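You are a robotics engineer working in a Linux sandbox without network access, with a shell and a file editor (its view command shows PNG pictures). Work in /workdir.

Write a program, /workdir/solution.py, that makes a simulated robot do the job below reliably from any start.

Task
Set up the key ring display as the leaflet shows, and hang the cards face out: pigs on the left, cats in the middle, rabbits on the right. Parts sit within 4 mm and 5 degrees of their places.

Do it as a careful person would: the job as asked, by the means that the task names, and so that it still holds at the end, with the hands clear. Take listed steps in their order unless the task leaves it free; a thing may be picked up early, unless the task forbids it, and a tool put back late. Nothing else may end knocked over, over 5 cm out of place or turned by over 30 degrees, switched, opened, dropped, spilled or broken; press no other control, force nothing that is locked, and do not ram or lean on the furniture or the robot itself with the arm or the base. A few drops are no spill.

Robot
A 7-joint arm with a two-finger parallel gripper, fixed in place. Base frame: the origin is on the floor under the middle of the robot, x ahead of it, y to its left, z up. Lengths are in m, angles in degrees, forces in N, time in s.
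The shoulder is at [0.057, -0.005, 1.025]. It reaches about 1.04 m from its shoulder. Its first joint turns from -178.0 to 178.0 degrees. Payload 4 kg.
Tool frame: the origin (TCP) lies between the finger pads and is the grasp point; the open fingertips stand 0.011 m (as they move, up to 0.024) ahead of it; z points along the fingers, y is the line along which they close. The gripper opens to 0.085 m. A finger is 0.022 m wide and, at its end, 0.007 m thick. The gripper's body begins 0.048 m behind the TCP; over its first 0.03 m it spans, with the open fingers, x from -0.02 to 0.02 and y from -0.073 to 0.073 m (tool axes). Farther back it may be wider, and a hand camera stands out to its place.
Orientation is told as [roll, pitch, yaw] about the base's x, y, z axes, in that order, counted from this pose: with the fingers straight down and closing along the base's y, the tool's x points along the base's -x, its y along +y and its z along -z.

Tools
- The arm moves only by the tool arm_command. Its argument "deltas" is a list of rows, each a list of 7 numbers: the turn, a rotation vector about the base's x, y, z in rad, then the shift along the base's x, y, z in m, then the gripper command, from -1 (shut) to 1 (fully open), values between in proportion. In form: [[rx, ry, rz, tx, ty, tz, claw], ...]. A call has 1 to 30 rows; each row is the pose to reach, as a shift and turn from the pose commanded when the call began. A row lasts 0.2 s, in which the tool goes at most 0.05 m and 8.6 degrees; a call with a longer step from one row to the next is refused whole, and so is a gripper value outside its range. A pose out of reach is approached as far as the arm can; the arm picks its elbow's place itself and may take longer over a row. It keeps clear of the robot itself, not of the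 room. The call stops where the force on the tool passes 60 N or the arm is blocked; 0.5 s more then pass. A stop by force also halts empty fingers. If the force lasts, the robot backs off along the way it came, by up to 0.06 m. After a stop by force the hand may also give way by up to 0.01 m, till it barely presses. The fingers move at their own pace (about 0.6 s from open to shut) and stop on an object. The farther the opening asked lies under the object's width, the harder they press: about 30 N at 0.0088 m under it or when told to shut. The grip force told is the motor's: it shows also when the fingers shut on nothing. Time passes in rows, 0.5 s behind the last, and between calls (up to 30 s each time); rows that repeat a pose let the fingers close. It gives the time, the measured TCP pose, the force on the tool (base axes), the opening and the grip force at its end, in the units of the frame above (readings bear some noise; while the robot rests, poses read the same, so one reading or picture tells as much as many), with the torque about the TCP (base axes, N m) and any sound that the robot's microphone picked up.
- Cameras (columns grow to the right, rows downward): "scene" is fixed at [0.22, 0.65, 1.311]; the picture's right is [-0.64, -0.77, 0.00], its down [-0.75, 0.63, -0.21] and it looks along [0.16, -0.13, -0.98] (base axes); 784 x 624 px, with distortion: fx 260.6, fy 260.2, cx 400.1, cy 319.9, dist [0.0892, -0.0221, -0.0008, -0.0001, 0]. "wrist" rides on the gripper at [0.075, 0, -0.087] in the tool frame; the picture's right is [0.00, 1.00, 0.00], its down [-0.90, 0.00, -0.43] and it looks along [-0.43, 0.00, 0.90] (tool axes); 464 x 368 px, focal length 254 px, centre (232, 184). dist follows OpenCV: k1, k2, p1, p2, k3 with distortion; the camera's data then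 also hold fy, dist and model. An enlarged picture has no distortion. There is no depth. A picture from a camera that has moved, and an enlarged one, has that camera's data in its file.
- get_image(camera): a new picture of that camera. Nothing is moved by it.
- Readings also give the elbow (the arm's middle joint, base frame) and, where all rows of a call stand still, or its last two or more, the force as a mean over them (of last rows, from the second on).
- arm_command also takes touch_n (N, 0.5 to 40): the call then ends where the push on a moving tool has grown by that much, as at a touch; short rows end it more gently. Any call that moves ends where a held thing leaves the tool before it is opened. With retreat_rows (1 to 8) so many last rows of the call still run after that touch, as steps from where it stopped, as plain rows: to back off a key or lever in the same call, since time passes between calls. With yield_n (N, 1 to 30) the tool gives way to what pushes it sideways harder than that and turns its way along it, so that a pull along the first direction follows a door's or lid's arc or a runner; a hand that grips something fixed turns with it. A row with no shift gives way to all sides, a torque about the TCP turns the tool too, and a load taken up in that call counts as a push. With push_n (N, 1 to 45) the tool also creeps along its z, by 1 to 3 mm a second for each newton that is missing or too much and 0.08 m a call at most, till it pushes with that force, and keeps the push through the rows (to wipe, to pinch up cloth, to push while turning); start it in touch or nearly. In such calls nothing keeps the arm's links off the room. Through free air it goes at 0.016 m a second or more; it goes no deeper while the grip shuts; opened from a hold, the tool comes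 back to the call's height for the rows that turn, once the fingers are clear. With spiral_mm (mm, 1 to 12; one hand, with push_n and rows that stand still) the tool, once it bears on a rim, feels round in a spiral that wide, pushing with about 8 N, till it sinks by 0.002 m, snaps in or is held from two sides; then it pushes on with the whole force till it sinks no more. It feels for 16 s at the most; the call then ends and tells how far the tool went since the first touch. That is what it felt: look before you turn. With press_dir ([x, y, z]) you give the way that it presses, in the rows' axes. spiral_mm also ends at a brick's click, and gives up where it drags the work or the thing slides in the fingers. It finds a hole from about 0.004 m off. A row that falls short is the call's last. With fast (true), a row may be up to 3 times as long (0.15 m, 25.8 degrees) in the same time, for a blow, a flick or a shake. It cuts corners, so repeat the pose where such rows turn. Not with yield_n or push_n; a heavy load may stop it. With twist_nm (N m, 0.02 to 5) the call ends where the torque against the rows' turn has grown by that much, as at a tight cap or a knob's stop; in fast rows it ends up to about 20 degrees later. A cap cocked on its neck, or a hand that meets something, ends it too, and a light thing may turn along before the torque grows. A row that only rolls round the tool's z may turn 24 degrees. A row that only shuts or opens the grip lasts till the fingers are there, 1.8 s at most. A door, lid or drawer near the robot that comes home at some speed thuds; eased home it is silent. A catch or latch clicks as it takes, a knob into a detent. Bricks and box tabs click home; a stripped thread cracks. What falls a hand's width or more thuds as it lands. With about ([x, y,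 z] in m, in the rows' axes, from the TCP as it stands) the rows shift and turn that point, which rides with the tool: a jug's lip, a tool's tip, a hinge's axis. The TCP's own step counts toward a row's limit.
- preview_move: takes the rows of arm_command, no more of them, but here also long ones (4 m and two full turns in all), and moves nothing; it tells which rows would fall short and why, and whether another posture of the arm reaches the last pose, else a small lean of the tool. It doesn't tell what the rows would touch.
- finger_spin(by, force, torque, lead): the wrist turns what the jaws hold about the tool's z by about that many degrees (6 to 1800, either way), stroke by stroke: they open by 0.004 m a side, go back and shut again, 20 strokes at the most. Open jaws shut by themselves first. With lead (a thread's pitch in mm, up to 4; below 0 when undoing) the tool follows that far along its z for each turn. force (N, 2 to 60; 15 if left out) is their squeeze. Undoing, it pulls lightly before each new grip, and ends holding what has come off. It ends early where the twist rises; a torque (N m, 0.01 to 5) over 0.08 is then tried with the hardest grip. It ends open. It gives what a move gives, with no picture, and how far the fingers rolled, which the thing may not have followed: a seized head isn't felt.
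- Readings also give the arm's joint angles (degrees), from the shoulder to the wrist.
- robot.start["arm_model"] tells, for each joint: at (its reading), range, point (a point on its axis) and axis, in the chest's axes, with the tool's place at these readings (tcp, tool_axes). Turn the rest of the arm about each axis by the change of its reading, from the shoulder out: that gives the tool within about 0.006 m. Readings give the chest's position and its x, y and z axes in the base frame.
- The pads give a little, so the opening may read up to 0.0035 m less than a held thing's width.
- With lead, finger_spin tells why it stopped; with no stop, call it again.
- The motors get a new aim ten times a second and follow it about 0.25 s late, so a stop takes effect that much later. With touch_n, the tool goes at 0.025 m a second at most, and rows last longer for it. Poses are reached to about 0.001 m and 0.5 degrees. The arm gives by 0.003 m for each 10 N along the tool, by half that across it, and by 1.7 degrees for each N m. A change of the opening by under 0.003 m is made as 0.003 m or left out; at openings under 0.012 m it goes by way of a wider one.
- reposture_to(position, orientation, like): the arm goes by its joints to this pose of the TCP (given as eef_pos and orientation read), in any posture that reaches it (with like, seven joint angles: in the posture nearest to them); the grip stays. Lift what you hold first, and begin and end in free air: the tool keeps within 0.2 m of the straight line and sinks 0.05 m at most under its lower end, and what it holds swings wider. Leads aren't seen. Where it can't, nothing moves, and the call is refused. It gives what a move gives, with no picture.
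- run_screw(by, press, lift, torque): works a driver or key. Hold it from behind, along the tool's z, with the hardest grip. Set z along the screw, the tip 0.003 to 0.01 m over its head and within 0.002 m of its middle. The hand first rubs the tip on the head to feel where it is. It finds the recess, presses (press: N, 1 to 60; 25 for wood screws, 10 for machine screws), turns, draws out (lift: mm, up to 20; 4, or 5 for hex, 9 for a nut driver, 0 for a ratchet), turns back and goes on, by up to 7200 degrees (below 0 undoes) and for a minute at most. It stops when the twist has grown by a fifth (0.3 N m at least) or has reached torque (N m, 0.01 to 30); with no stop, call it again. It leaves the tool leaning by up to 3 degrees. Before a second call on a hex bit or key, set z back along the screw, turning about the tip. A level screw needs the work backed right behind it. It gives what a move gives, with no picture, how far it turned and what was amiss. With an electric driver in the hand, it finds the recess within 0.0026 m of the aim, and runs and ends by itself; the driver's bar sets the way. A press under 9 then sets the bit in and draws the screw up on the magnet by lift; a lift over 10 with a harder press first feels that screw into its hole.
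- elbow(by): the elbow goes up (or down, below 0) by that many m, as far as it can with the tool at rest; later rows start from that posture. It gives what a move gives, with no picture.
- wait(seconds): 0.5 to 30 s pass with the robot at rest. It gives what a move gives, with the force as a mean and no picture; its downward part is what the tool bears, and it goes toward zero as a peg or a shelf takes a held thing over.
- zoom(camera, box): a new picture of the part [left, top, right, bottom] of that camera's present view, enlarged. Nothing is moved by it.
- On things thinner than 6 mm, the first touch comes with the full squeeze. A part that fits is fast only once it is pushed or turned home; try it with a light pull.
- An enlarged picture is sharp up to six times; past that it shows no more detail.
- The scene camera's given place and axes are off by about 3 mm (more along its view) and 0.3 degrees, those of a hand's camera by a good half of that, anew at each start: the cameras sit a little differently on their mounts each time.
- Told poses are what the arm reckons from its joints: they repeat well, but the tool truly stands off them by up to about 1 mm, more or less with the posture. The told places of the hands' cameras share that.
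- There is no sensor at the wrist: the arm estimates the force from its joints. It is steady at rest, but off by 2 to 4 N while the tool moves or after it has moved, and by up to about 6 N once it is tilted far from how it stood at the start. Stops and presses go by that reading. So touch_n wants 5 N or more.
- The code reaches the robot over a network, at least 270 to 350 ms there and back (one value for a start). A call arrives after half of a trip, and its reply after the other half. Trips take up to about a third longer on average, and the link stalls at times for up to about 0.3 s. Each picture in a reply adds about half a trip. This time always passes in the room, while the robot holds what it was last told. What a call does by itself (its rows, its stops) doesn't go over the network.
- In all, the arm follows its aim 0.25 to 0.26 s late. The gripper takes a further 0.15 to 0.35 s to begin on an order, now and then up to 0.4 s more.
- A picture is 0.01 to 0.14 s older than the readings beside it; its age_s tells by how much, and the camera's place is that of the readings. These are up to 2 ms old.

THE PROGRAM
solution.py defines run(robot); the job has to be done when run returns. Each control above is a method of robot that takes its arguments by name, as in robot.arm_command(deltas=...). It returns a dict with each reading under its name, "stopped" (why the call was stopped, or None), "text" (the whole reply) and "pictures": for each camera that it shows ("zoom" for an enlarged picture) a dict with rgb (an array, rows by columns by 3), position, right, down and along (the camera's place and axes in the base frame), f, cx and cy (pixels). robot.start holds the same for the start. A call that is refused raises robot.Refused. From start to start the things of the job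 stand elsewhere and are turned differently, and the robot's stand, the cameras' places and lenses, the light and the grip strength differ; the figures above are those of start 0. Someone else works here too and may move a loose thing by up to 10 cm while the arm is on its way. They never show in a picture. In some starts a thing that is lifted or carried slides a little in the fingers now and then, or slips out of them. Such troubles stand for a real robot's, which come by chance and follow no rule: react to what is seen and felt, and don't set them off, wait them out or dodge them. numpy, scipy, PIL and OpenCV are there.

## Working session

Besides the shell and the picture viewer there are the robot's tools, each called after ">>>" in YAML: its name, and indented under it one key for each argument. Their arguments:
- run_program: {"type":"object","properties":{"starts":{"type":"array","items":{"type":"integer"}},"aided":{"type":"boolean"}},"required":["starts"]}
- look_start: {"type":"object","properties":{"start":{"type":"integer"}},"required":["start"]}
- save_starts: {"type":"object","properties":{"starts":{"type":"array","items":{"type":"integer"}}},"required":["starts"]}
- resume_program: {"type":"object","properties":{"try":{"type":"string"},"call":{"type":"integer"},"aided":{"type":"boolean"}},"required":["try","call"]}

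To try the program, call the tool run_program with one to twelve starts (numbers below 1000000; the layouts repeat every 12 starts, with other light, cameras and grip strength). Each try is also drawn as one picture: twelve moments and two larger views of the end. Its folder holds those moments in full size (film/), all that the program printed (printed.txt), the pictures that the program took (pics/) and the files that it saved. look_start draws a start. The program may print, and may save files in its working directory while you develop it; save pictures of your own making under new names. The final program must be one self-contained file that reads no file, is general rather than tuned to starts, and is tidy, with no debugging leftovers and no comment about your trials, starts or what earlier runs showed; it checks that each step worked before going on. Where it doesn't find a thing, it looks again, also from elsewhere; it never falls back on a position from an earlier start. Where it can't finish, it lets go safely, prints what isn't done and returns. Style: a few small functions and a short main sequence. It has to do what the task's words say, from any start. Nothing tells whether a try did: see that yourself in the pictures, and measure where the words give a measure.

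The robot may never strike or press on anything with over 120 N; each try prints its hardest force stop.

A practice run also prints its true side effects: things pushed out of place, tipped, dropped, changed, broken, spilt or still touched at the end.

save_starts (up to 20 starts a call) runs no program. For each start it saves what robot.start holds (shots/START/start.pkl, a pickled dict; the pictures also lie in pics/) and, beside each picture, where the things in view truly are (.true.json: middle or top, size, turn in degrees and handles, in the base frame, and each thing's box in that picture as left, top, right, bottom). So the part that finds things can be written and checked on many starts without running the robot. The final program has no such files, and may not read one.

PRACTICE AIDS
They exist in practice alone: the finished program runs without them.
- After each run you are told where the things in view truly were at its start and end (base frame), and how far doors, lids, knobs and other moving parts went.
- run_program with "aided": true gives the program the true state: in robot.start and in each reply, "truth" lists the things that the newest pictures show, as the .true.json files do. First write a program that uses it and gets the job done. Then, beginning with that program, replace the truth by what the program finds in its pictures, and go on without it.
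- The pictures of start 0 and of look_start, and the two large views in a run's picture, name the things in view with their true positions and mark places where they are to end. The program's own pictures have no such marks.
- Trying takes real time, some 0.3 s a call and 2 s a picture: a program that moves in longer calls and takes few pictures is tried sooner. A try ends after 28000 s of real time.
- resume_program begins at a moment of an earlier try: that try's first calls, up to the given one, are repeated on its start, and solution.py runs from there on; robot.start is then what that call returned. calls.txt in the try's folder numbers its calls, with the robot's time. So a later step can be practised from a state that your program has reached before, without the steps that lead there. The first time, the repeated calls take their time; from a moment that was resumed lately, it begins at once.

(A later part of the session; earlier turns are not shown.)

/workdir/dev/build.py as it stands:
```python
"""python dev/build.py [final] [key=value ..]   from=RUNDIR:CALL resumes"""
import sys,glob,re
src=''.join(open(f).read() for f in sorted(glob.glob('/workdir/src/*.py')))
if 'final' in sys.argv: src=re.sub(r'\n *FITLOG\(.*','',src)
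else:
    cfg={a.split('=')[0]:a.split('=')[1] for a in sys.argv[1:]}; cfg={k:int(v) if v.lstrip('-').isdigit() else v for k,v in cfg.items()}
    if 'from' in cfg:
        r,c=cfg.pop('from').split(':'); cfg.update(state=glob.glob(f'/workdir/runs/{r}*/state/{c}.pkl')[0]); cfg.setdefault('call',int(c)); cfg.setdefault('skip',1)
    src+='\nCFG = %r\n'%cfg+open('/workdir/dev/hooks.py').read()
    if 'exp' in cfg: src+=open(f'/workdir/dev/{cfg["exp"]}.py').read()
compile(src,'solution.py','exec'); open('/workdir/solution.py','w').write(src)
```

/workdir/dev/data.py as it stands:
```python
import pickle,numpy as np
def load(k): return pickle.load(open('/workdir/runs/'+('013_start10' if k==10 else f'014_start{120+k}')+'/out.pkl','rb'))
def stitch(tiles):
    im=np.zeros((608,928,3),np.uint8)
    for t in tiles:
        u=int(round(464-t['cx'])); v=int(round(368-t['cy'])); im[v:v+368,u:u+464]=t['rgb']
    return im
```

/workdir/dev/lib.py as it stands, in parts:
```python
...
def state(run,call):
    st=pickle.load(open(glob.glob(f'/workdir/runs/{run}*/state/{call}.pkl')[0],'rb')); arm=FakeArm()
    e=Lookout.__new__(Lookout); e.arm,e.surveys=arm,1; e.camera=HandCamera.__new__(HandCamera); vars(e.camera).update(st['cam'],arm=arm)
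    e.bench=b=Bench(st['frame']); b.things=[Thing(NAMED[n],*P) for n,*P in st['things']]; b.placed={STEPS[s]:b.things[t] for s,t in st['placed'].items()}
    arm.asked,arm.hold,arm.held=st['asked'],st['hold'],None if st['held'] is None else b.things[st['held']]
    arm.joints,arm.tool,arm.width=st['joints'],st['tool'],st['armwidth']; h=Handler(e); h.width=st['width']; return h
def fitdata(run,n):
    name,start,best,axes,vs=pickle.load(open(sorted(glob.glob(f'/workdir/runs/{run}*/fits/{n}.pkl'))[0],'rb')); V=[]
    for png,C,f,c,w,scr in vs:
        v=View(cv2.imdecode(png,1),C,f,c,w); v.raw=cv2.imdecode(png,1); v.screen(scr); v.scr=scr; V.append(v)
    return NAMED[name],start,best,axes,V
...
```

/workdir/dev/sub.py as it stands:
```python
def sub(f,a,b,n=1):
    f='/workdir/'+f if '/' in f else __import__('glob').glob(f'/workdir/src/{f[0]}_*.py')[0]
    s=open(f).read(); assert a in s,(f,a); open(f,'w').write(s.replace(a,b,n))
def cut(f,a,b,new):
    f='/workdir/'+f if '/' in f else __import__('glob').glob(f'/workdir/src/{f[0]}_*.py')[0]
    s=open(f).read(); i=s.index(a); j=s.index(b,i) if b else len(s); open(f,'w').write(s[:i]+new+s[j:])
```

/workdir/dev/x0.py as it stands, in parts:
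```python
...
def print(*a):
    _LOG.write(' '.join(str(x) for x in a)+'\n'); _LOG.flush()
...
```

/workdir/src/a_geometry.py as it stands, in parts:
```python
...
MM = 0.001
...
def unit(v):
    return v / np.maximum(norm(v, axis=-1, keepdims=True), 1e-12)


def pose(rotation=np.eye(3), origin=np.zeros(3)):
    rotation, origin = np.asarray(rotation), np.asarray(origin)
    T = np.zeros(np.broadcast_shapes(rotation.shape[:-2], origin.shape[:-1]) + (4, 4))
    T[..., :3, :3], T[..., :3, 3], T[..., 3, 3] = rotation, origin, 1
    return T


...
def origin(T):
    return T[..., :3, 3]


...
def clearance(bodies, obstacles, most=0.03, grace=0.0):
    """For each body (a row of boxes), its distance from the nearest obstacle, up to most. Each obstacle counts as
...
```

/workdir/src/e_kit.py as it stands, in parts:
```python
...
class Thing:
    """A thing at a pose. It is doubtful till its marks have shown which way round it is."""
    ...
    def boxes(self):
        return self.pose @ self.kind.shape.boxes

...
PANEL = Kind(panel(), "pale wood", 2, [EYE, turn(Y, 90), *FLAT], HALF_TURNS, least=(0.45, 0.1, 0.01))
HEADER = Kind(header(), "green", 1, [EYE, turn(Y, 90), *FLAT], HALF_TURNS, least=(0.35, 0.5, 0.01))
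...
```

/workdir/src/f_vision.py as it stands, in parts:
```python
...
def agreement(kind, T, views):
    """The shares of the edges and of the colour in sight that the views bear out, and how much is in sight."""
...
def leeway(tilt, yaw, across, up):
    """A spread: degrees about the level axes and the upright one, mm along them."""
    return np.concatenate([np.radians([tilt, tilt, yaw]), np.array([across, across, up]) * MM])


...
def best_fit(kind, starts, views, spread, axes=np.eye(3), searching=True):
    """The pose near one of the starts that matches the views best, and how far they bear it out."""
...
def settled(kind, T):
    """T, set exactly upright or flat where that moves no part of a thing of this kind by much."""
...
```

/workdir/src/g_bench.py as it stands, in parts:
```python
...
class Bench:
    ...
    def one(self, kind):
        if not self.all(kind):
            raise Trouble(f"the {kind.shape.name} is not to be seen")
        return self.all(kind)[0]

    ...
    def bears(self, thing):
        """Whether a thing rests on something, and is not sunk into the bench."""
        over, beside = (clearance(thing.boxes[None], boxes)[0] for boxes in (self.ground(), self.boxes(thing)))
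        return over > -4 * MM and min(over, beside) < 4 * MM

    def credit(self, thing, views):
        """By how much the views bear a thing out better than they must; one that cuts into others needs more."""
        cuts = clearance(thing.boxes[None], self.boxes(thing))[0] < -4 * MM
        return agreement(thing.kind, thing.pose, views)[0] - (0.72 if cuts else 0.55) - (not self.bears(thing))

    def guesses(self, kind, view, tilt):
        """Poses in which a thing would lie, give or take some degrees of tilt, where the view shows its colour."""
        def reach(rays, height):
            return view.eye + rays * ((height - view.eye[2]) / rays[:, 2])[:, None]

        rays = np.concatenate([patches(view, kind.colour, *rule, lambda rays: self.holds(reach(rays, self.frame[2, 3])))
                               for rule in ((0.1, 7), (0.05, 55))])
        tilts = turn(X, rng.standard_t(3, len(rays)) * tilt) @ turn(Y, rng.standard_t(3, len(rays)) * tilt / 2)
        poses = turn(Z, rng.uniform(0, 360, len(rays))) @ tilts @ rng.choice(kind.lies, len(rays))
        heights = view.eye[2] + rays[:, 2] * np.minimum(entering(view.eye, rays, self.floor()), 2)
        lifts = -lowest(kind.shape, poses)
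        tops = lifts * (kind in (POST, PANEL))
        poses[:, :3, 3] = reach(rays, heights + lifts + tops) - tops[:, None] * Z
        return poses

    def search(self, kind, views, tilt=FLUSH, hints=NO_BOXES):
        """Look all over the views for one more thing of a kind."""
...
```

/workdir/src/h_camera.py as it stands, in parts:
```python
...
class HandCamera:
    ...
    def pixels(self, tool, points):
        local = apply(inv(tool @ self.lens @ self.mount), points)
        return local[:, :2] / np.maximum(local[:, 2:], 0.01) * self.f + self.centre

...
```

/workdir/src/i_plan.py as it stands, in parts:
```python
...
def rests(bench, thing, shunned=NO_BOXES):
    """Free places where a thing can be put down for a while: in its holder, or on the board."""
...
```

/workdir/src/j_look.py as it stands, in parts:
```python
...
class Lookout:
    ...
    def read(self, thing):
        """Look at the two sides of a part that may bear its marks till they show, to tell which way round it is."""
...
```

```bash
cd /workdir; export OMP_NUM_THREADS=1 OPENBLAS_NUM_THREADS=1; cat > tmp/q.py <<'E'
exec(open('/workdir/dev/lib.py').read())
for n in (3,5,7,9,11):
    k,s,b,a,V=fitdata('065_start24',n); print(k.shape.name,origin(b)/MM,agreement(k,b,V)[0].round(2),agreement(k,settled(k,b),V)[0].round(2))
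    for v in V:
        T,sh=best_fit(k,[b]*3,[v],leeway(3,3,4,4)); d=origin(T)-origin(b); print('   d',(d/MM).round(1),'cam',(d@v.camera[:3,:3]/MM).round(1),'dist %.0f'%(norm(v.eye-origin(b))/MM),unit(v.eye-origin(b)),sh[0].round(2),'px',v.pixels(origin(b)[None])[0]-v.centre,'f %.0f'%v.f)
E
python tmp/q.py
```

```text
header [299.47 603.65 773.36] 0.7 0.31
   d [-5.1  0.9 -1.8] cam [0.3 1.8 5.2] dist 265 [ 0.75 -0.27  0.6 ] 0.9 px [-2.76 -3.39] f 424
   d [ 1.6  0.3 -1.7] cam [-0.5 -0.5  2.3] dist 268 [-0.63 -0.42  0.65] 0.91 px [-0.47 -4.34] f 419
pink card [607.15 503.56 745.64] 0.77 0.77
   d [-0.2  0.   1.2] cam [-0.1  0.4 -1.2] dist 185 [0.07 0.23 0.97] 0.94 px [ 8.58 11.33] f 423
   d [ 0.7 -0.1  0.7] cam [-0.2 -0.3 -0.9] dist 218 [ 0.41 -0.29  0.86] 0.84 px [20.    5.67] f 698
pink card [617.56 278.61 765.85] 0.75 0.75
   d [0.4 0.1 1.2] cam [-0.2 -0.2 -1.3] dist 209 [ 0.18 -0.07  0.98] 0.86 px [6.39 8.64] f 572
   d [-0.6  0.1  0.9] cam [-0.1  0.4 -1. ] dist 181 [-0.28  0.33  0.9 ] 0.84 px [-0.28  1.61] f 422
yellow card [704.46 331.79 765.31] 0.72 0.72
   d [-0.1  0.   0.4] cam [-0.1  0.1 -0.4] dist 172 [ 0.15 -0.09  0.98] 0.91 px [15.84 -4.99] f 415
   d [ 1.  -0.9  0.2] cam [-0.4 -0.9 -1. ] dist 179 [ 0.18 -0.76  0.62] 0.81 px [ 2.76 -0.84] f 441
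blue card [526.72 322.61 745.71] 0.72 0.72
   d [ 0.9 -0.2  3.8] cam [-0.6  0.5 -3.8] dist 204 [ 0.15 -0.25  0.96] 0.94 px [ -2.9  -12.36] f 495
   d [-0.5 -0.3  2.2] cam [ 0.3 -0.2 -2.2] dist 237 [-0.34  0.01  0.94] 0.93 px [1.42 2.73] f 607
```

```bash
cd /workdir; export OMP_NUM_THREADS=1 OPENBLAS_NUM_THREADS=1; cat > tmp/e1.py <<'E'
exec(open('/workdir/dev/sub.py').read())
sub('g','return over > -4 * MM and min(over, beside) < 4 * MM','return over > -6.5 * MM and min(over, beside) < 6.5 * MM')
cut('g','''        """By how much the views bear''','    def guesses','''        """By how much the views, each by itself, bear a thing out better than they must. One that cuts into others
        needs more."""
        cuts = clearance(thing.boxes[None], self.boxes(thing))[0] < -6 * MM
        shares = [best_fit(thing.kind, thing.pose, [view], leeway(1, 1, 1, 1), searching=False)[1][0] for view in views]
        return np.mean(shares) - (0.75 if cuts else 0.58) - (not self.bears(thing))

''')
E
python tmp/e1.py; cat > tmp/q.py <<'E'
exec(open('/workdir/dev/lib.py').read())
def cr(k,b,V): return np.round([best_fit(k,settled(k,b),[v],leeway(1,1,1,1),searching=False)[1][0] for v in V],2)
for n in (3,5,7,9,11):
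    k,s,b,a,V=fitdata('065_start24',n); print(k.shape.name,cr(k,b,V))
import re
for run in ('059_start33','060_start33'):
  L=open(f'/workdir/runs/{run}/log.txt').read().split('\n')
  for i,l in enumerate(L):
    if 'examine' in l and (m:=re.search(r'fit#(\d+)',L[i-1])):
        k,s,b,a,V=fitdata(run,m[1]); print(k.shape.name,cr(k,b,V),l[-32:])
E
python tmp/q.py
```

```text
header [0.77 0.9 ]
pink card [0.94 0.84]
pink card [0.85 0.84]
yellow card [0.91 0.81]
blue card [0.86 0.9 ]
panel [0.37 0.28] z[0 1 0] ERR [497.2 179.4 -32.6]
panel [0.89 0.97] z[0.4 -0.9 0] ERR [0.4 -0.4 0.5]
panel [0.82 0.47]  z[0 1 0] ERR [476.8 208.1 11.2]
panel [0.78 0.89] -0.4 0.9 0] ERR [-0.2 -0.8 -0.7]
panel [0.49 0.61] ] z[0 1 0] ERR [418.1 239.5 1.7]
panel [0.82 0.64]  z[-0.4 0.9 0] ERR [0 -0.7 -0.2]
panel [0.71 0.96]  z[0.3 -1 0] ERR [0.7 -0.1 -0.2]
panel [0.61 0.41] ] z[0 1 0] ERR [297.2 249.7 2.6]
blue card [0.95 0.86]  z[-1 -0.1 0] ERR [0.7 -0.6 0.4]
panel [0.97 0.72]  0] z[-0.3 1 0] ERR [-0.2 0.2 0]
panel [0.24 0.56] ] -> GONE ERR [244.6 255.8 13.4]
panel [0.66 0.2 ] 0 1 0.1] ERR [-273.8 217.9 38.9]
panel [0.98 0.94] ] z[0.3 -1 0] ERR [0.2 0.2 -0.5]
panel [0.88 0.82] 0.9 0.4 0.2] ERR [-0.1 0.1 -0.5]
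post [0.36 0.63]  -> GONE ERR [-21.7 -57.2 -97.5]
panel [0.97 0.82] -0.9 0.4 0.2] ERR [0.4 -0.4 0.4]
panel [0.8  0.92] 0.9 0.5 0.2] ERR [0.1 -0.4 -0.7]
panel [0.97 0.74] 8 -0.6 -0.1] ERR [0.6 -0.6 -1.6]
panel [0.9  0.98] 4 -0.8 -0.4] ERR [0.2 -0.3 -0.6]
panel [0.9  0.89]  -0.8 -0.4] ERR [-0.5 -0.4 -0.1]
panel [0.98 0.91] 4 -0.8 -0.4] ERR [0.5 -0.7 -0.3]
panel [0.48 0.27] -0.4] -> GONE ERR [64.1 -3 -0.7]
```

```bash
cd /workdir; export OMP_NUM_THREADS=1 OPENBLAS_NUM_THREADS=1; cat > tmp/q.py <<'E'
exec(open('/workdir/dev/lib.py').read())
h=state('061_start15',229); k,s,b,a,V=fitdata('061_start15',5); B=h.bench; B.things=[t for t in B.things if not(t.kind is PANEL and t.pose[2,3]<.77)]
print(B.credit(Thing(k,b),V)); B.failures=[b]; print(len(rests(B,B.one(HEADER))))
E
python tmp/q.py; python dev/build.py chaos=1 troubles=18 limit=4500
```

```text
0.32415020964871366
14
```

>>> run_program:
  starts: [24,25,26,28,30,31,32,34]
  aided: true

```text
start 24: the program ran to its end; ended at 1216 s after 529 calls; force stops 0; side effects: none; picture: runs/066_start24/film.png
truly, at the start (base frame, m): display plinth middle [0.401, 0.472, 0.764], turned -133.0 degrees; grooved post middle [0.021, 0.632, 0.764], turned -1.0 degrees; grooved post middle [0.066, 0.679, 0.764], turned -1.0 degrees; peg panel middle [0.193, 0.821, 0.797], turned -43.0 degrees; dark wooden peg middle [0.428, 0.336, 0.78], turned -43.0 degrees; pig key ring card middle [0.608, 0.504, 0.754], turned -9.0 degrees; dark wooden peg middle [0.468, 0.299, 0.78], turned -43.0 degrees; cat key ring card middle [0.704, 0.333, 0.761], turned -110.0 degrees; dark wooden peg middle [0.508, 0.261, 0.78], turned -43.0 degrees; rabbit key ring card middle [0.545, 0.451, 0.792], turned -43.0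 degrees; peg panel middle [0.155, 0.781, 0.797], turned -43.0 degrees; dark wooden peg middle [0.391, 0.297, 0.78], turned -43.0 degrees; pig key ring card middle [0.619, 0.279, 0.774], turned -31.0 degrees; dark wooden peg middle [0.431, 0.259, 0.78], turned -43.0 degrees; cat key ring card middle [0.497, 0.4, 0.792], turned -43.0 degrees; dark wooden peg middle [0.471, 0.222, 0.78], turned -43.0 degrees
truly, at the end (base frame, m): display plinth middle [0.311, 0.516, 0.764], turned -44.0 degrees; grooved post middle [0.241, 0.602, 0.866], turned -44.0 degrees; grooved post middle [0.399, 0.449, 0.866], turned 136.0 degrees; peg panel middle [0.197, 0.826, 0.797], turned -43.0 degrees; dark wooden peg middle [0.428, 0.337, 0.78], turned -43.0 degrees; pig key ring card middle [0.608, 0.504, 0.754], turned -9.0 degrees; dark wooden peg middle [0.468, 0.299, 0.78], turned -43.0 degrees; cat key ring card middle [0.704, 0.333, 0.76], turned -110.0 degrees; dark wooden peg middle [0.508, 0.261, 0.78], turned -43.0 degrees; rabbit key ring card middle [0.545, 0.451, 0.792], turned -43.0 degrees; peg panel middle [0.124, 0.815, 0.776], turned -42.0 degrees; dark wooden peg middle [0.391, 0.297, 0.78], turned -43.0 degrees; pig key ring card middle [0.619, 0.279, 0.774], turned -31.0 degrees; dark wooden peg middle [0.431, 0.26, 0.78], turned -43.0 degrees; cat key ring card middle [0.497, 0.4, 0.792], turned -43.0 degrees; dark wooden peg middle [0.471, 0.222, 0.78], turned -43.0 degrees
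Trouble: a thing slipped out of the fingers
Trouble: the rack is not to be seen
Trouble: the rack is not to be seen
Trouble: the rack is not to be seen
Trouble: the panel has been moved
Trouble: a thing slipped out of the fingers
Trouble: the rack is not to be seen
Trouble: the rack is not to be seen
Trouble: the rack is not to be seen
Trouble: the rack is not to be seen
halt troubles
calls 528 real 1097 cpu 255 troubles 10

start 25: the program ran to its end; ended at 2894 s after 1424 calls; force stops 0; side effects: none; picture: runs/066_start25/film.png
truly, at the start (base frame, m): display plinth middle [0.483, 0.574, 0.764], turned -134.0 degrees; grooved post middle [0.074, 0.601, 0.764], turned 37.0 degrees; grooved post middle [0.121, 0.646, 0.764], turned 37.0 degrees; peg panel middle [0.257, 0.779, 0.797], turned -47.0 degrees; dark wooden peg middle [0.461, 0.281, 0.78], turned -47.0 degrees; pig key ring card middle [0.622, 0.402, 0.764], turned -47.0 degrees; dark wooden peg middle [0.499, 0.241, 0.78], turned -47.0 degrees; cat key ring card middle [0.695, 0.272, 0.792], turned -47.0 degrees; dark wooden peg middle [0.537, 0.201, 0.78], turned -47.0 degrees; rabbit key ring card middle [0.585, 0.388, 0.792], turned -47.0 degrees; peg panel middle [0.217, 0.742, 0.797], turned -47.0 degrees; dark wooden peg middle [0.422, 0.244, 0.78], turned -47.0 degrees; pig key ring card middle [0.624, 0.192, 0.756], turned 48.0 degrees; dark wooden peg middle [0.46, 0.204, 0.78], turned -47.0 degrees; cat key ring card middle [0.554, 0.408, 0.779], turned 52.0 degrees; dark wooden peg middle [0.498, 0.164, 0.78], turned -47.0 degrees
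truly, at the end (base frame, m): display plinth middle [0.364, 0.476, 0.764], turned -48.0 degrees; grooved post middle [0.3, 0.566, 0.866], turned -48.0 degrees; grooved post middle [0.447, 0.403, 0.866], turned 132.0 degrees; peg panel middle [0.373, 0.485, 0.905], turned -48.0 degrees; dark wooden peg middle [0.316, 0.516, 0.934], turned -138.0 degrees; pig key ring card middle [0.309, 0.51, 0.905], turned -47.0 degrees; dark wooden peg middle [0.358, 0.47, 0.934], turned -56.0 degrees; cat key ring card middle [0.353, 0.465, 0.821], turned -47.0 degrees; dark wooden peg middle [0.399, 0.425, 0.934], turned -52.0 degrees; rabbit key ring card middle [0.392, 0.418, 0.905], turned -46.0 degrees; peg panel middle [0.374, 0.484, 0.821], turned -48.0 degrees; dark wooden peg middle [0.317, 0.516, 0.85], turned -138.0 degrees; pig key ring card middle [0.312, 0.512, 0.821], turned -51.0 degrees; dark wooden peg middle [0.359, 0.47, 0.85], turned -140.0 degrees; cat key ring card middle [0.351, 0.464, 0.905], turned -49.0 degrees; dark wooden peg middle [0.399, 0.422, 0.849], turned -52.0 degrees
Trouble: a thing slipped out of the fingers
Trouble: a thing slipped out of the fingers
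Trouble: the post is not where it was thought to be
Trouble: a thing slipped out of the fingers
Trouble: a thing slipped out of the fingers
Trouble: a thing slipped out of the fingers
The display is set up.
calls 1424 real 2588 cpu 330 troubles 6

start 26: the program ran to its end; ended at 2585 s after 1226 calls; force stops 0; side effects: none; picture: runs/066_start26/film.png
truly, at the start (base frame, m): display plinth middle [0.329, 0.518, 0.764], turned -45.0 degrees; grooved post middle [-0.006, 0.593, 0.764], turned 37.0 degrees; grooved post middle [0.04, 0.639, 0.764], turned 37.0 degrees; peg panel middle [0.171, 0.777, 0.797], turned -45.0 degrees; dark wooden peg middle [0.392, 0.286, 0.78], turned -45.0 degrees; pig key ring card middle [0.569, 0.34, 0.792], turned -45.0 degrees; dark wooden peg middle [0.431, 0.247, 0.78], turned -45.0 degrees; cat key ring card middle [0.702, 0.295, 0.756], turned -131.0 degrees; dark wooden peg middle [0.47, 0.208, 0.78], turned -45.0 degrees; rabbit key ring card middle [0.512, 0.397, 0.792], turned -45.0 degrees; peg panel middle [0.132, 0.738, 0.797], turned -45.0 degrees; dark wooden peg middle [0.354, 0.248, 0.78], turned -45.0 degrees; pig key ring card middle [0.594, 0.196, 0.786], turned 118.0 degrees; dark wooden peg middle [0.393, 0.209, 0.78], turned -45.0 degrees; cat key ring card middle [0.463, 0.347, 0.792], turned -45.0 degrees; dark wooden peg middle [0.432, 0.17, 0.78], turned -45.0 degrees
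truly, at the end (base frame, m): display plinth middle [0.329, 0.517, 0.764], turned -45.0 degrees; grooved post middle [0.26, 0.604, 0.866], turned -45.0 degrees; grooved post middle [0.416, 0.449, 0.866], turned 135.0 degrees; peg panel middle [0.339, 0.526, 0.905], turned -45.0 degrees; dark wooden peg middle [0.28, 0.554, 0.85], turned -52.0 degrees; pig key ring card middle [0.273, 0.547, 0.821], turned -46.0 degrees; dark wooden peg middle [0.367, 0.467, 0.85], turned -52.0 degrees; cat key ring card middle [0.702, 0.295, 0.756], turned -131.0 degrees; dark wooden peg middle [0.324, 0.511, 0.934], turned -33.0 degrees; rabbit key ring card middle [0.361, 0.46, 0.821], turned -45.0 degrees; dark wooden peg middle [0.28, 0.555, 0.935], turned -46.0 degrees; pig key ring card middle [0.605, 0.198, 0.756], turned 129.0 degrees; dark wooden peg middle [0.323, 0.51, 0.85], turned -135.0 degrees; cat key ring card middle [0.316, 0.503, 0.821], turned -45.0 degrees; dark wooden peg middle [0.348, 0.192, 0.753], turned -92.0 degrees; rabbit key ring card middle [0.535, 0.258, 0.761], turned 131.0 degrees
Trouble: chaos
Trouble: a thing slipped out of the fingers
Trouble: a thing slipped out of the fingers
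Trouble: a peg is not to be seen
Trouble: a peg is not to be seen
Trouble: a peg is not to be seen
Trouble: a peg is not to be seen
Trouble: a peg is not to be seen
Trouble: a peg is not to be seen
halt troubles
calls 1225 real 2286 cpu 434 troubles 9

start 28: the program ran to its end; ended at 1522 s after 652 calls; force stops 0; side effects: show panel1 on the floor; picture: runs/066_start28/film.png
truly, at the start (base frame, m): display plinth middle [0.263, 0.42, 0.764], turned -156.0 degrees; grooved post middle [0.004, 0.569, 0.764], turned -117.0 degrees; grooved post middle [0.05, 0.615, 0.764], turned -117.0 degrees; peg panel middle [0.18, 0.753, 0.797], turned -44.0 degrees; dark wooden peg middle [0.403, 0.264, 0.78], turned -44.0 degrees; pig key ring card middle [0.58, 0.319, 0.792], turned -44.0 degrees; dark wooden peg middle [0.443, 0.225, 0.78], turned -44.0 degrees; cat key ring card middle [0.681, 0.322, 0.755], turned -45.0 degrees; dark wooden peg middle [0.481, 0.186, 0.78], turned -45.0 degrees; rabbit key ring card middle [0.564, 0.376, 0.761], turned -35.0 degrees; peg panel middle [0.142, 0.714, 0.797], turned -44.0 degrees; dark wooden peg middle [0.366, 0.225, 0.78], turned -44.0 degrees; pig key ring card middle [0.664, 0.205, 0.756], turned 136.0 degrees; dark wooden peg middle [0.405, 0.186, 0.78], turned -44.0 degrees; cat key ring card middle [0.474, 0.325, 0.792], turned -44.0 degrees; dark wooden peg middle [0.444, 0.148, 0.78], turned -44.0 degrees
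truly, at the end (base frame, m): display plinth middle [0.335, 0.493, 0.764], turned -45.0 degrees; grooved post middle [0.267, 0.58, 0.866], turned -45.0 degrees; grooved post middle [0.421, 0.424, 0.866], turned 134.0 degrees; peg panel middle [0.345, 0.502, 0.821], turned -45.0 degrees; dark wooden peg middle [0.403, 0.264, 0.78], turned -44.0 degrees; pig key ring card middle [0.58, 0.319, 0.792], turned -44.0 degrees; dark wooden peg middle [0.443, 0.225, 0.78], turned -44.0 degrees; cat key ring card middle [0.681, 0.322, 0.755], turned -45.0 degrees; dark wooden peg middle [0.481, 0.186, 0.78], turned -45.0 degrees; rabbit key ring card middle [0.564, 0.377, 0.761], turned -35.0 degrees; dark wooden peg middle [0.366, 0.225, 0.78], turned -44.0 degrees; pig key ring card middle [0.664, 0.205, 0.756], turned 136.0 degrees; dark wooden peg middle [0.405, 0.187, 0.78], turned -44.0 degrees; cat key ring card middle [0.474, 0.325, 0.792], turned -44.0 degrees; dark wooden peg middle [0.444, 0.148, 0.78], turned -44.0 degrees; rabbit key ring card middle [0.517, 0.204, 0.759], turned -56.0 degrees
Trouble: a thing slipped out of the fingers
Trouble: the panel has been moved
Trouble: a thing slipped out of the fingers
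Trouble: the panel has been moved
Trouble: the panel is not where it was thought to be
Trouble: the panel has been moved
Trouble: the panel can't be reached
halt troubles
calls 650 real 1313 cpu 247 troubles 7

start 30: the program ran to its end; ended at 2123 s after 899 calls; force stops 0; side effects: show knob1 on the floor; picture: runs/066_start30/film.png
truly, at the start (base frame, m): display plinth middle [0.303, 0.579, 0.764], turned -142.0 degrees; grooved post middle [-0.006, 0.63, 0.764], turned 41.0 degrees; grooved post middle [0.042, 0.674, 0.764], turned 41.0 degrees; peg panel middle [0.181, 0.803, 0.797], turned -48.0 degrees; dark wooden peg middle [0.373, 0.301, 0.78], turned -48.0 degrees; pig key ring card middle [0.61, 0.384, 0.756], turned 54.0 degrees; dark wooden peg middle [0.41, 0.26, 0.78], turned -48.0 degrees; cat key ring card middle [0.647, 0.373, 0.748], turned -137.0 degrees; dark wooden peg middle [0.447, 0.219, 0.78], turned -48.0 degrees; rabbit key ring card middle [0.521, 0.473, 0.756], turned 53.0 degrees; peg panel middle [0.14, 0.767, 0.797], turned -48.0 degrees; dark wooden peg middle [0.333, 0.265, 0.78], turned -48.0 degrees; pig key ring card middle [0.555, 0.238, 0.792], turned -48.0 degrees; dark wooden peg middle [0.37, 0.224, 0.78], turned -48.0 degrees; cat key ring card middle [0.448, 0.357, 0.792], turned -48.0 degrees; dark wooden peg middle [0.406, 0.183, 0.78], turned -48.0 degrees
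truly, at the end (base frame, m): display plinth middle [0.318, 0.53, 0.764], turned -49.0 degrees; grooved post middle [0.256, 0.622, 0.866], turned -49.0 degrees; grooved post middle [0.4, 0.455, 0.866], turned 131.0 degrees; peg panel middle [0.328, 0.538, 0.821], turned -49.0 degrees; dark wooden peg middle [0.373, 0.301, 0.78], turned -48.0 degrees; pig key ring card middle [0.61, 0.385, 0.756], turned 55.0 degrees; dark wooden peg middle [0.41, 0.26, 0.78], turned -48.0 degrees; cat key ring card middle [0.647, 0.373, 0.748], turned -141.0 degrees; dark wooden peg middle [0.447, 0.219, 0.78], turned -48.0 degrees; rabbit key ring card middle [0.521, 0.473, 0.756], turned 53.0 degrees; peg panel middle [0.327, 0.538, 0.905], turned -49.0 degrees; dark wooden peg middle [0.333, 0.265, 0.78], turned -48.0 degrees; pig key ring card middle [0.555, 0.238, 0.792], turned -48.0 degrees; dark wooden peg middle [0.37, 0.224, 0.78], turned -48.0 degrees; cat key ring card middle [0.448, 0.357, 0.792], turned -48.0 degrees; dark wooden peg middle [0.407, 0.183, 0.78], turned -48.0 degrees
Trouble: chaos
Trouble: a thing slipped out of the fingers
Trouble: the panel could not be taken
Trouble: a thing slipped out of the fingers
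Trouble: a thing slipped out of the fingers
Trouble: the finial can't be reached
Trouble: the finial can't be reached
Trouble: the finial can't be reached
Trouble: the finial can't be reached
Trouble: the finial can't be reached
Trouble: the finial can't be reached
halt troubles
calls 898 real 1847 cpu 370 troubles 11

start 31: the program ran to its end; ended at 2372 s after 929 calls; force stops 0; side effects: none; picture: runs/066_start31/film.png
truly, at the start (base frame, m): display plinth middle [0.218, 0.622, 0.764], turned 50.0 degrees; grooved post middle [-0.046, 0.648, 0.764], turned 49.0 degrees; grooved post middle [0.0, 0.694, 0.764], turned 49.0 degrees; peg panel middle [0.132, 0.832, 0.797], turned -45.0 degrees; dark wooden peg middle [0.35, 0.34, 0.78], turned -45.0 degrees; pig key ring card middle [0.565, 0.523, 0.744], turned 129.0 degrees; dark wooden peg middle [0.389, 0.301, 0.78], turned -45.0 degrees; cat key ring card middle [0.66, 0.358, 0.756], turned 21.0 degrees; dark wooden peg middle [0.428, 0.262, 0.78], turned -45.0 degrees; rabbit key ring card middle [0.471, 0.45, 0.792], turned -45.0 degrees; peg panel middle [0.093, 0.793, 0.797], turned -45.0 degrees; dark wooden peg middle [0.312, 0.302, 0.78], turned -45.0 degrees; pig key ring card middle [0.478, 0.261, 0.76], turned -66.0 degrees; dark wooden peg middle [0.351, 0.263, 0.78], turned -45.0 degrees; cat key ring card middle [0.338, 0.417, 0.756], turned 93.0 degrees; dark wooden peg middle [0.39, 0.224, 0.78], turned -45.0 degrees
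truly, at the end (base frame, m): display plinth middle [0.273, 0.554, 0.764], turned -44.0 degrees; grooved post middle [0.203, 0.64, 0.866], turned -44.0 degrees; grooved post middle [0.361, 0.487, 0.866], turned 136.0 degrees; peg panel middle [0.282, 0.564, 0.821], turned -44.0 degrees; dark wooden peg middle [0.35, 0.34, 0.78], turned -45.0 degrees; pig key ring card middle [0.565, 0.523, 0.744], turned 129.0 degrees; dark wooden peg middle [0.389, 0.301, 0.78], turned -45.0 degrees; cat key ring card middle [0.661, 0.359, 0.755], turned 23.0 degrees; dark wooden peg middle [0.428, 0.262, 0.78], turned -45.0 degrees; rabbit key ring card middle [0.471, 0.45, 0.792], turned -45.0 degrees; peg panel middle [0.359, 0.63, 0.756], turned -38.0 degrees; dark wooden peg middle [0.312, 0.301, 0.78], turned -45.0 degrees; pig key ring card middle [0.478, 0.261, 0.76], turned -65.0 degrees; dark wooden peg middle [0.351, 0.263, 0.78], turned -45.0 degrees; cat key ring card middle [0.246, 0.349, 0.756], turned 45.0 degrees; dark wooden peg middle [0.39, 0.224, 0.78], turned -45.0 degrees
Trouble: a thing slipped out of the fingers
Trouble: the panel can't be reached
Trouble: the panel has gone astray
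Trouble: the panel can't be reached
Trouble: the panel has gone astray
Trouble: the panel can't be reached
Trouble: row 1 steps farther than a row can; nothing moved
halt troubles
calls 928 real 2016 cpu 354 troubles 7

start 32: the program ran to its end; ended at 1026 s after 478 calls; force stops 0; side effects: none; picture: runs/066_start32/film.png
truly, at the start (base frame, m): display plinth middle [0.226, 0.388, 0.764], turned -135.0 degrees; grooved post middle [-0.028, 0.565, 0.764], turned -127.0 degrees; grooved post middle [0.019, 0.61, 0.764], turned -127.0 degrees; peg panel middle [0.153, 0.744, 0.797], turned -46.0 degrees; dark wooden peg middle [0.361, 0.247, 0.78], turned -46.0 degrees; pig key ring card middle [0.657, 0.308, 0.746], turned 124.0 degrees; dark wooden peg middle [0.399, 0.207, 0.78], turned -46.0 degrees; cat key ring card middle [0.686, 0.247, 0.755], turned 20.0 degrees; dark wooden peg middle [0.437, 0.167, 0.78], turned -46.0 degrees; rabbit key ring card middle [0.508, 0.374, 0.761], turned -75.0 degrees; peg panel middle [0.114, 0.706, 0.797], turned -46.0 degrees; dark wooden peg middle [0.322, 0.21, 0.78], turned -46.0 degrees; pig key ring card middle [0.595, 0.132, 0.753], turned 135.0 degrees; dark wooden peg middle [0.36, 0.17, 0.78], turned -46.0 degrees; cat key ring card middle [0.417, 0.307, 0.761], turned 154.0 degrees; dark wooden peg middle [0.398, 0.13, 0.78], turned -46.0 degrees
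truly, at the end (base frame, m): display plinth middle [0.329, 0.502, 0.764], turned -46.0 degrees; grooved post middle [0.311, 0.496, 0.794], turned 91.0 degrees; grooved post middle [0.262, 0.59, 0.866], turned -46.0 degrees; peg panel middle [0.153, 0.744, 0.797], turned -46.0 degrees; dark wooden peg middle [0.361, 0.247, 0.78], turned -46.0 degrees; cat key ring card middle [0.689, 0.247, 0.755], turned 22.0 degrees; peg panel middle [0.114, 0.706, 0.797], turned -46.0 degrees; dark wooden peg middle [0.322, 0.21, 0.78], turned -46.0 degrees; pig key ring card middle [0.595, 0.132, 0.753], turned 135.0 degrees; cat key ring card middle [0.416, 0.307, 0.761], turned 154.0 degrees; green header sign middle [0.074, 0.668, 0.781], turned -46.0 degrees; white clay finial middle [0.231, 0.266, 0.766], turned 38.0 degrees; white clay finial middle [0.283, 0.243, 0.766], turned 19.0 degrees; panel rack middle [0.114, 0.706, 0.759], turned -46.0 degrees; display ware board middle [0.263, 0.441, 0.744], turned -46.0 degrees
Trouble: a thing slipped out of the fingers
Trouble: the plinth is not where it was thought to be
Trouble: a post is not to be seen
Trouble: a post is not to be seen
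Trouble: a post is not to be seen
Trouble: a post is not to be seen
Trouble: a post is not to be seen
Trouble: a post is not to be seen
halt troubles
calls 478 real 905 cpu 187 troubles 8

start 34: the program ran to its end; ended at 4968 s after 2286 calls; force stops 0; side effects: show peg00 on the floor; show cat0 is still touched; show cat1 is still touched; show peg10 does not stay where it was left; show pig1 does not stay where it was left; picture: runs/066_start34/film.png
truly, at the start (base frame, m): display plinth middle [0.35, 0.441, 0.764], turned 23.0 degrees; grooved post middle [0.067, 0.573, 0.764], turned -114.0 degrees; grooved post middle [0.114, 0.618, 0.764], turned -114.0 degrees; peg panel middle [0.249, 0.752, 0.797], turned -46.0 degrees; dark wooden peg middle [0.455, 0.255, 0.78], turned -46.0 degrees; pig key ring card middle [0.634, 0.304, 0.792], turned -46.0 degrees; dark wooden peg middle [0.493, 0.215, 0.78], turned -46.0 degrees; cat key ring card middle [0.689, 0.246, 0.792], turned -46.0 degrees; dark wooden peg middle [0.531, 0.175, 0.78], turned -46.0 degrees; rabbit key ring card middle [0.639, 0.45, 0.744], turned 134.0 degrees; peg panel middle [0.209, 0.714, 0.797], turned -46.0 degrees; dark wooden peg middle [0.416, 0.218, 0.78], turned -46.0 degrees; pig key ring card middle [0.594, 0.193, 0.756], turned -136.0 degrees; dark wooden peg middle [0.454, 0.178, 0.78], turned -46.0 degrees; cat key ring card middle [0.471, 0.344, 0.756], turned 164.0 degrees; dark wooden peg middle [0.492, 0.138, 0.78], turned -46.0 degrees
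truly, at the end (base frame, m): display plinth middle [0.385, 0.476, 0.764], turned -49.0 degrees; grooved post middle [0.324, 0.568, 0.866], turned -49.0 degrees; grooved post middle [0.47, 0.404, 0.866], turned 131.0 degrees; peg panel middle [0.398, 0.487, 0.905], turned -49.0 degrees; pig key ring card middle [0.344, 0.521, 0.82], turned -49.0 degrees; dark wooden peg middle [0.422, 0.425, 0.851], turned -56.0 degrees; cat key ring card middle [0.377, 0.47, 0.828], turned -48.0 degrees; dark wooden peg middle [0.532, 0.175, 0.78], turned -46.0 degrees; rabbit key ring card middle [0.652, 0.284, 0.771], turned 118.0 degrees; peg panel middle [0.397, 0.485, 0.821], turned -49.0 degrees; dark wooden peg middle [0.338, 0.516, 0.85], turned -137.0 degrees; pig key ring card middle [0.331, 0.51, 0.821], turned -45.0 degrees; dark wooden peg middle [0.389, 0.409, 0.783], turned 125.0 degrees; cat key ring card middle [0.387, 0.479, 0.835], turned -49.0 degrees; dark wooden peg middle [0.492, 0.138, 0.78], turned -46.0 degrees; rabbit key ring card middle [0.532, 0.286, 0.76], turned 134.0 degrees
Trouble: a thing slipped out of the fingers
Trouble: the header did not go in
Trouble: a thing slipped out of the fingers
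Trouble: the finial has been moved
Trouble: a thing slipped out of the fingers
Trouble: a thing slipped out of the fingers
Trouble: a thing slipped out of the fingers
Trouble: the yellow card is not where it was thought to be
Trouble: a thing slipped out of the fingers
Trouble: a thing slipped out of the fingers
Trouble: the peg is not where it was thought to be
Trouble: a thing slipped out of the fingers
Trouble: the arm fell short of a pose
Trouble: the yellow card does not sit right
Trouble: the yellow card does not sit right
halt time
calls 2284 real 4504 cpu 815 troubles 15
```

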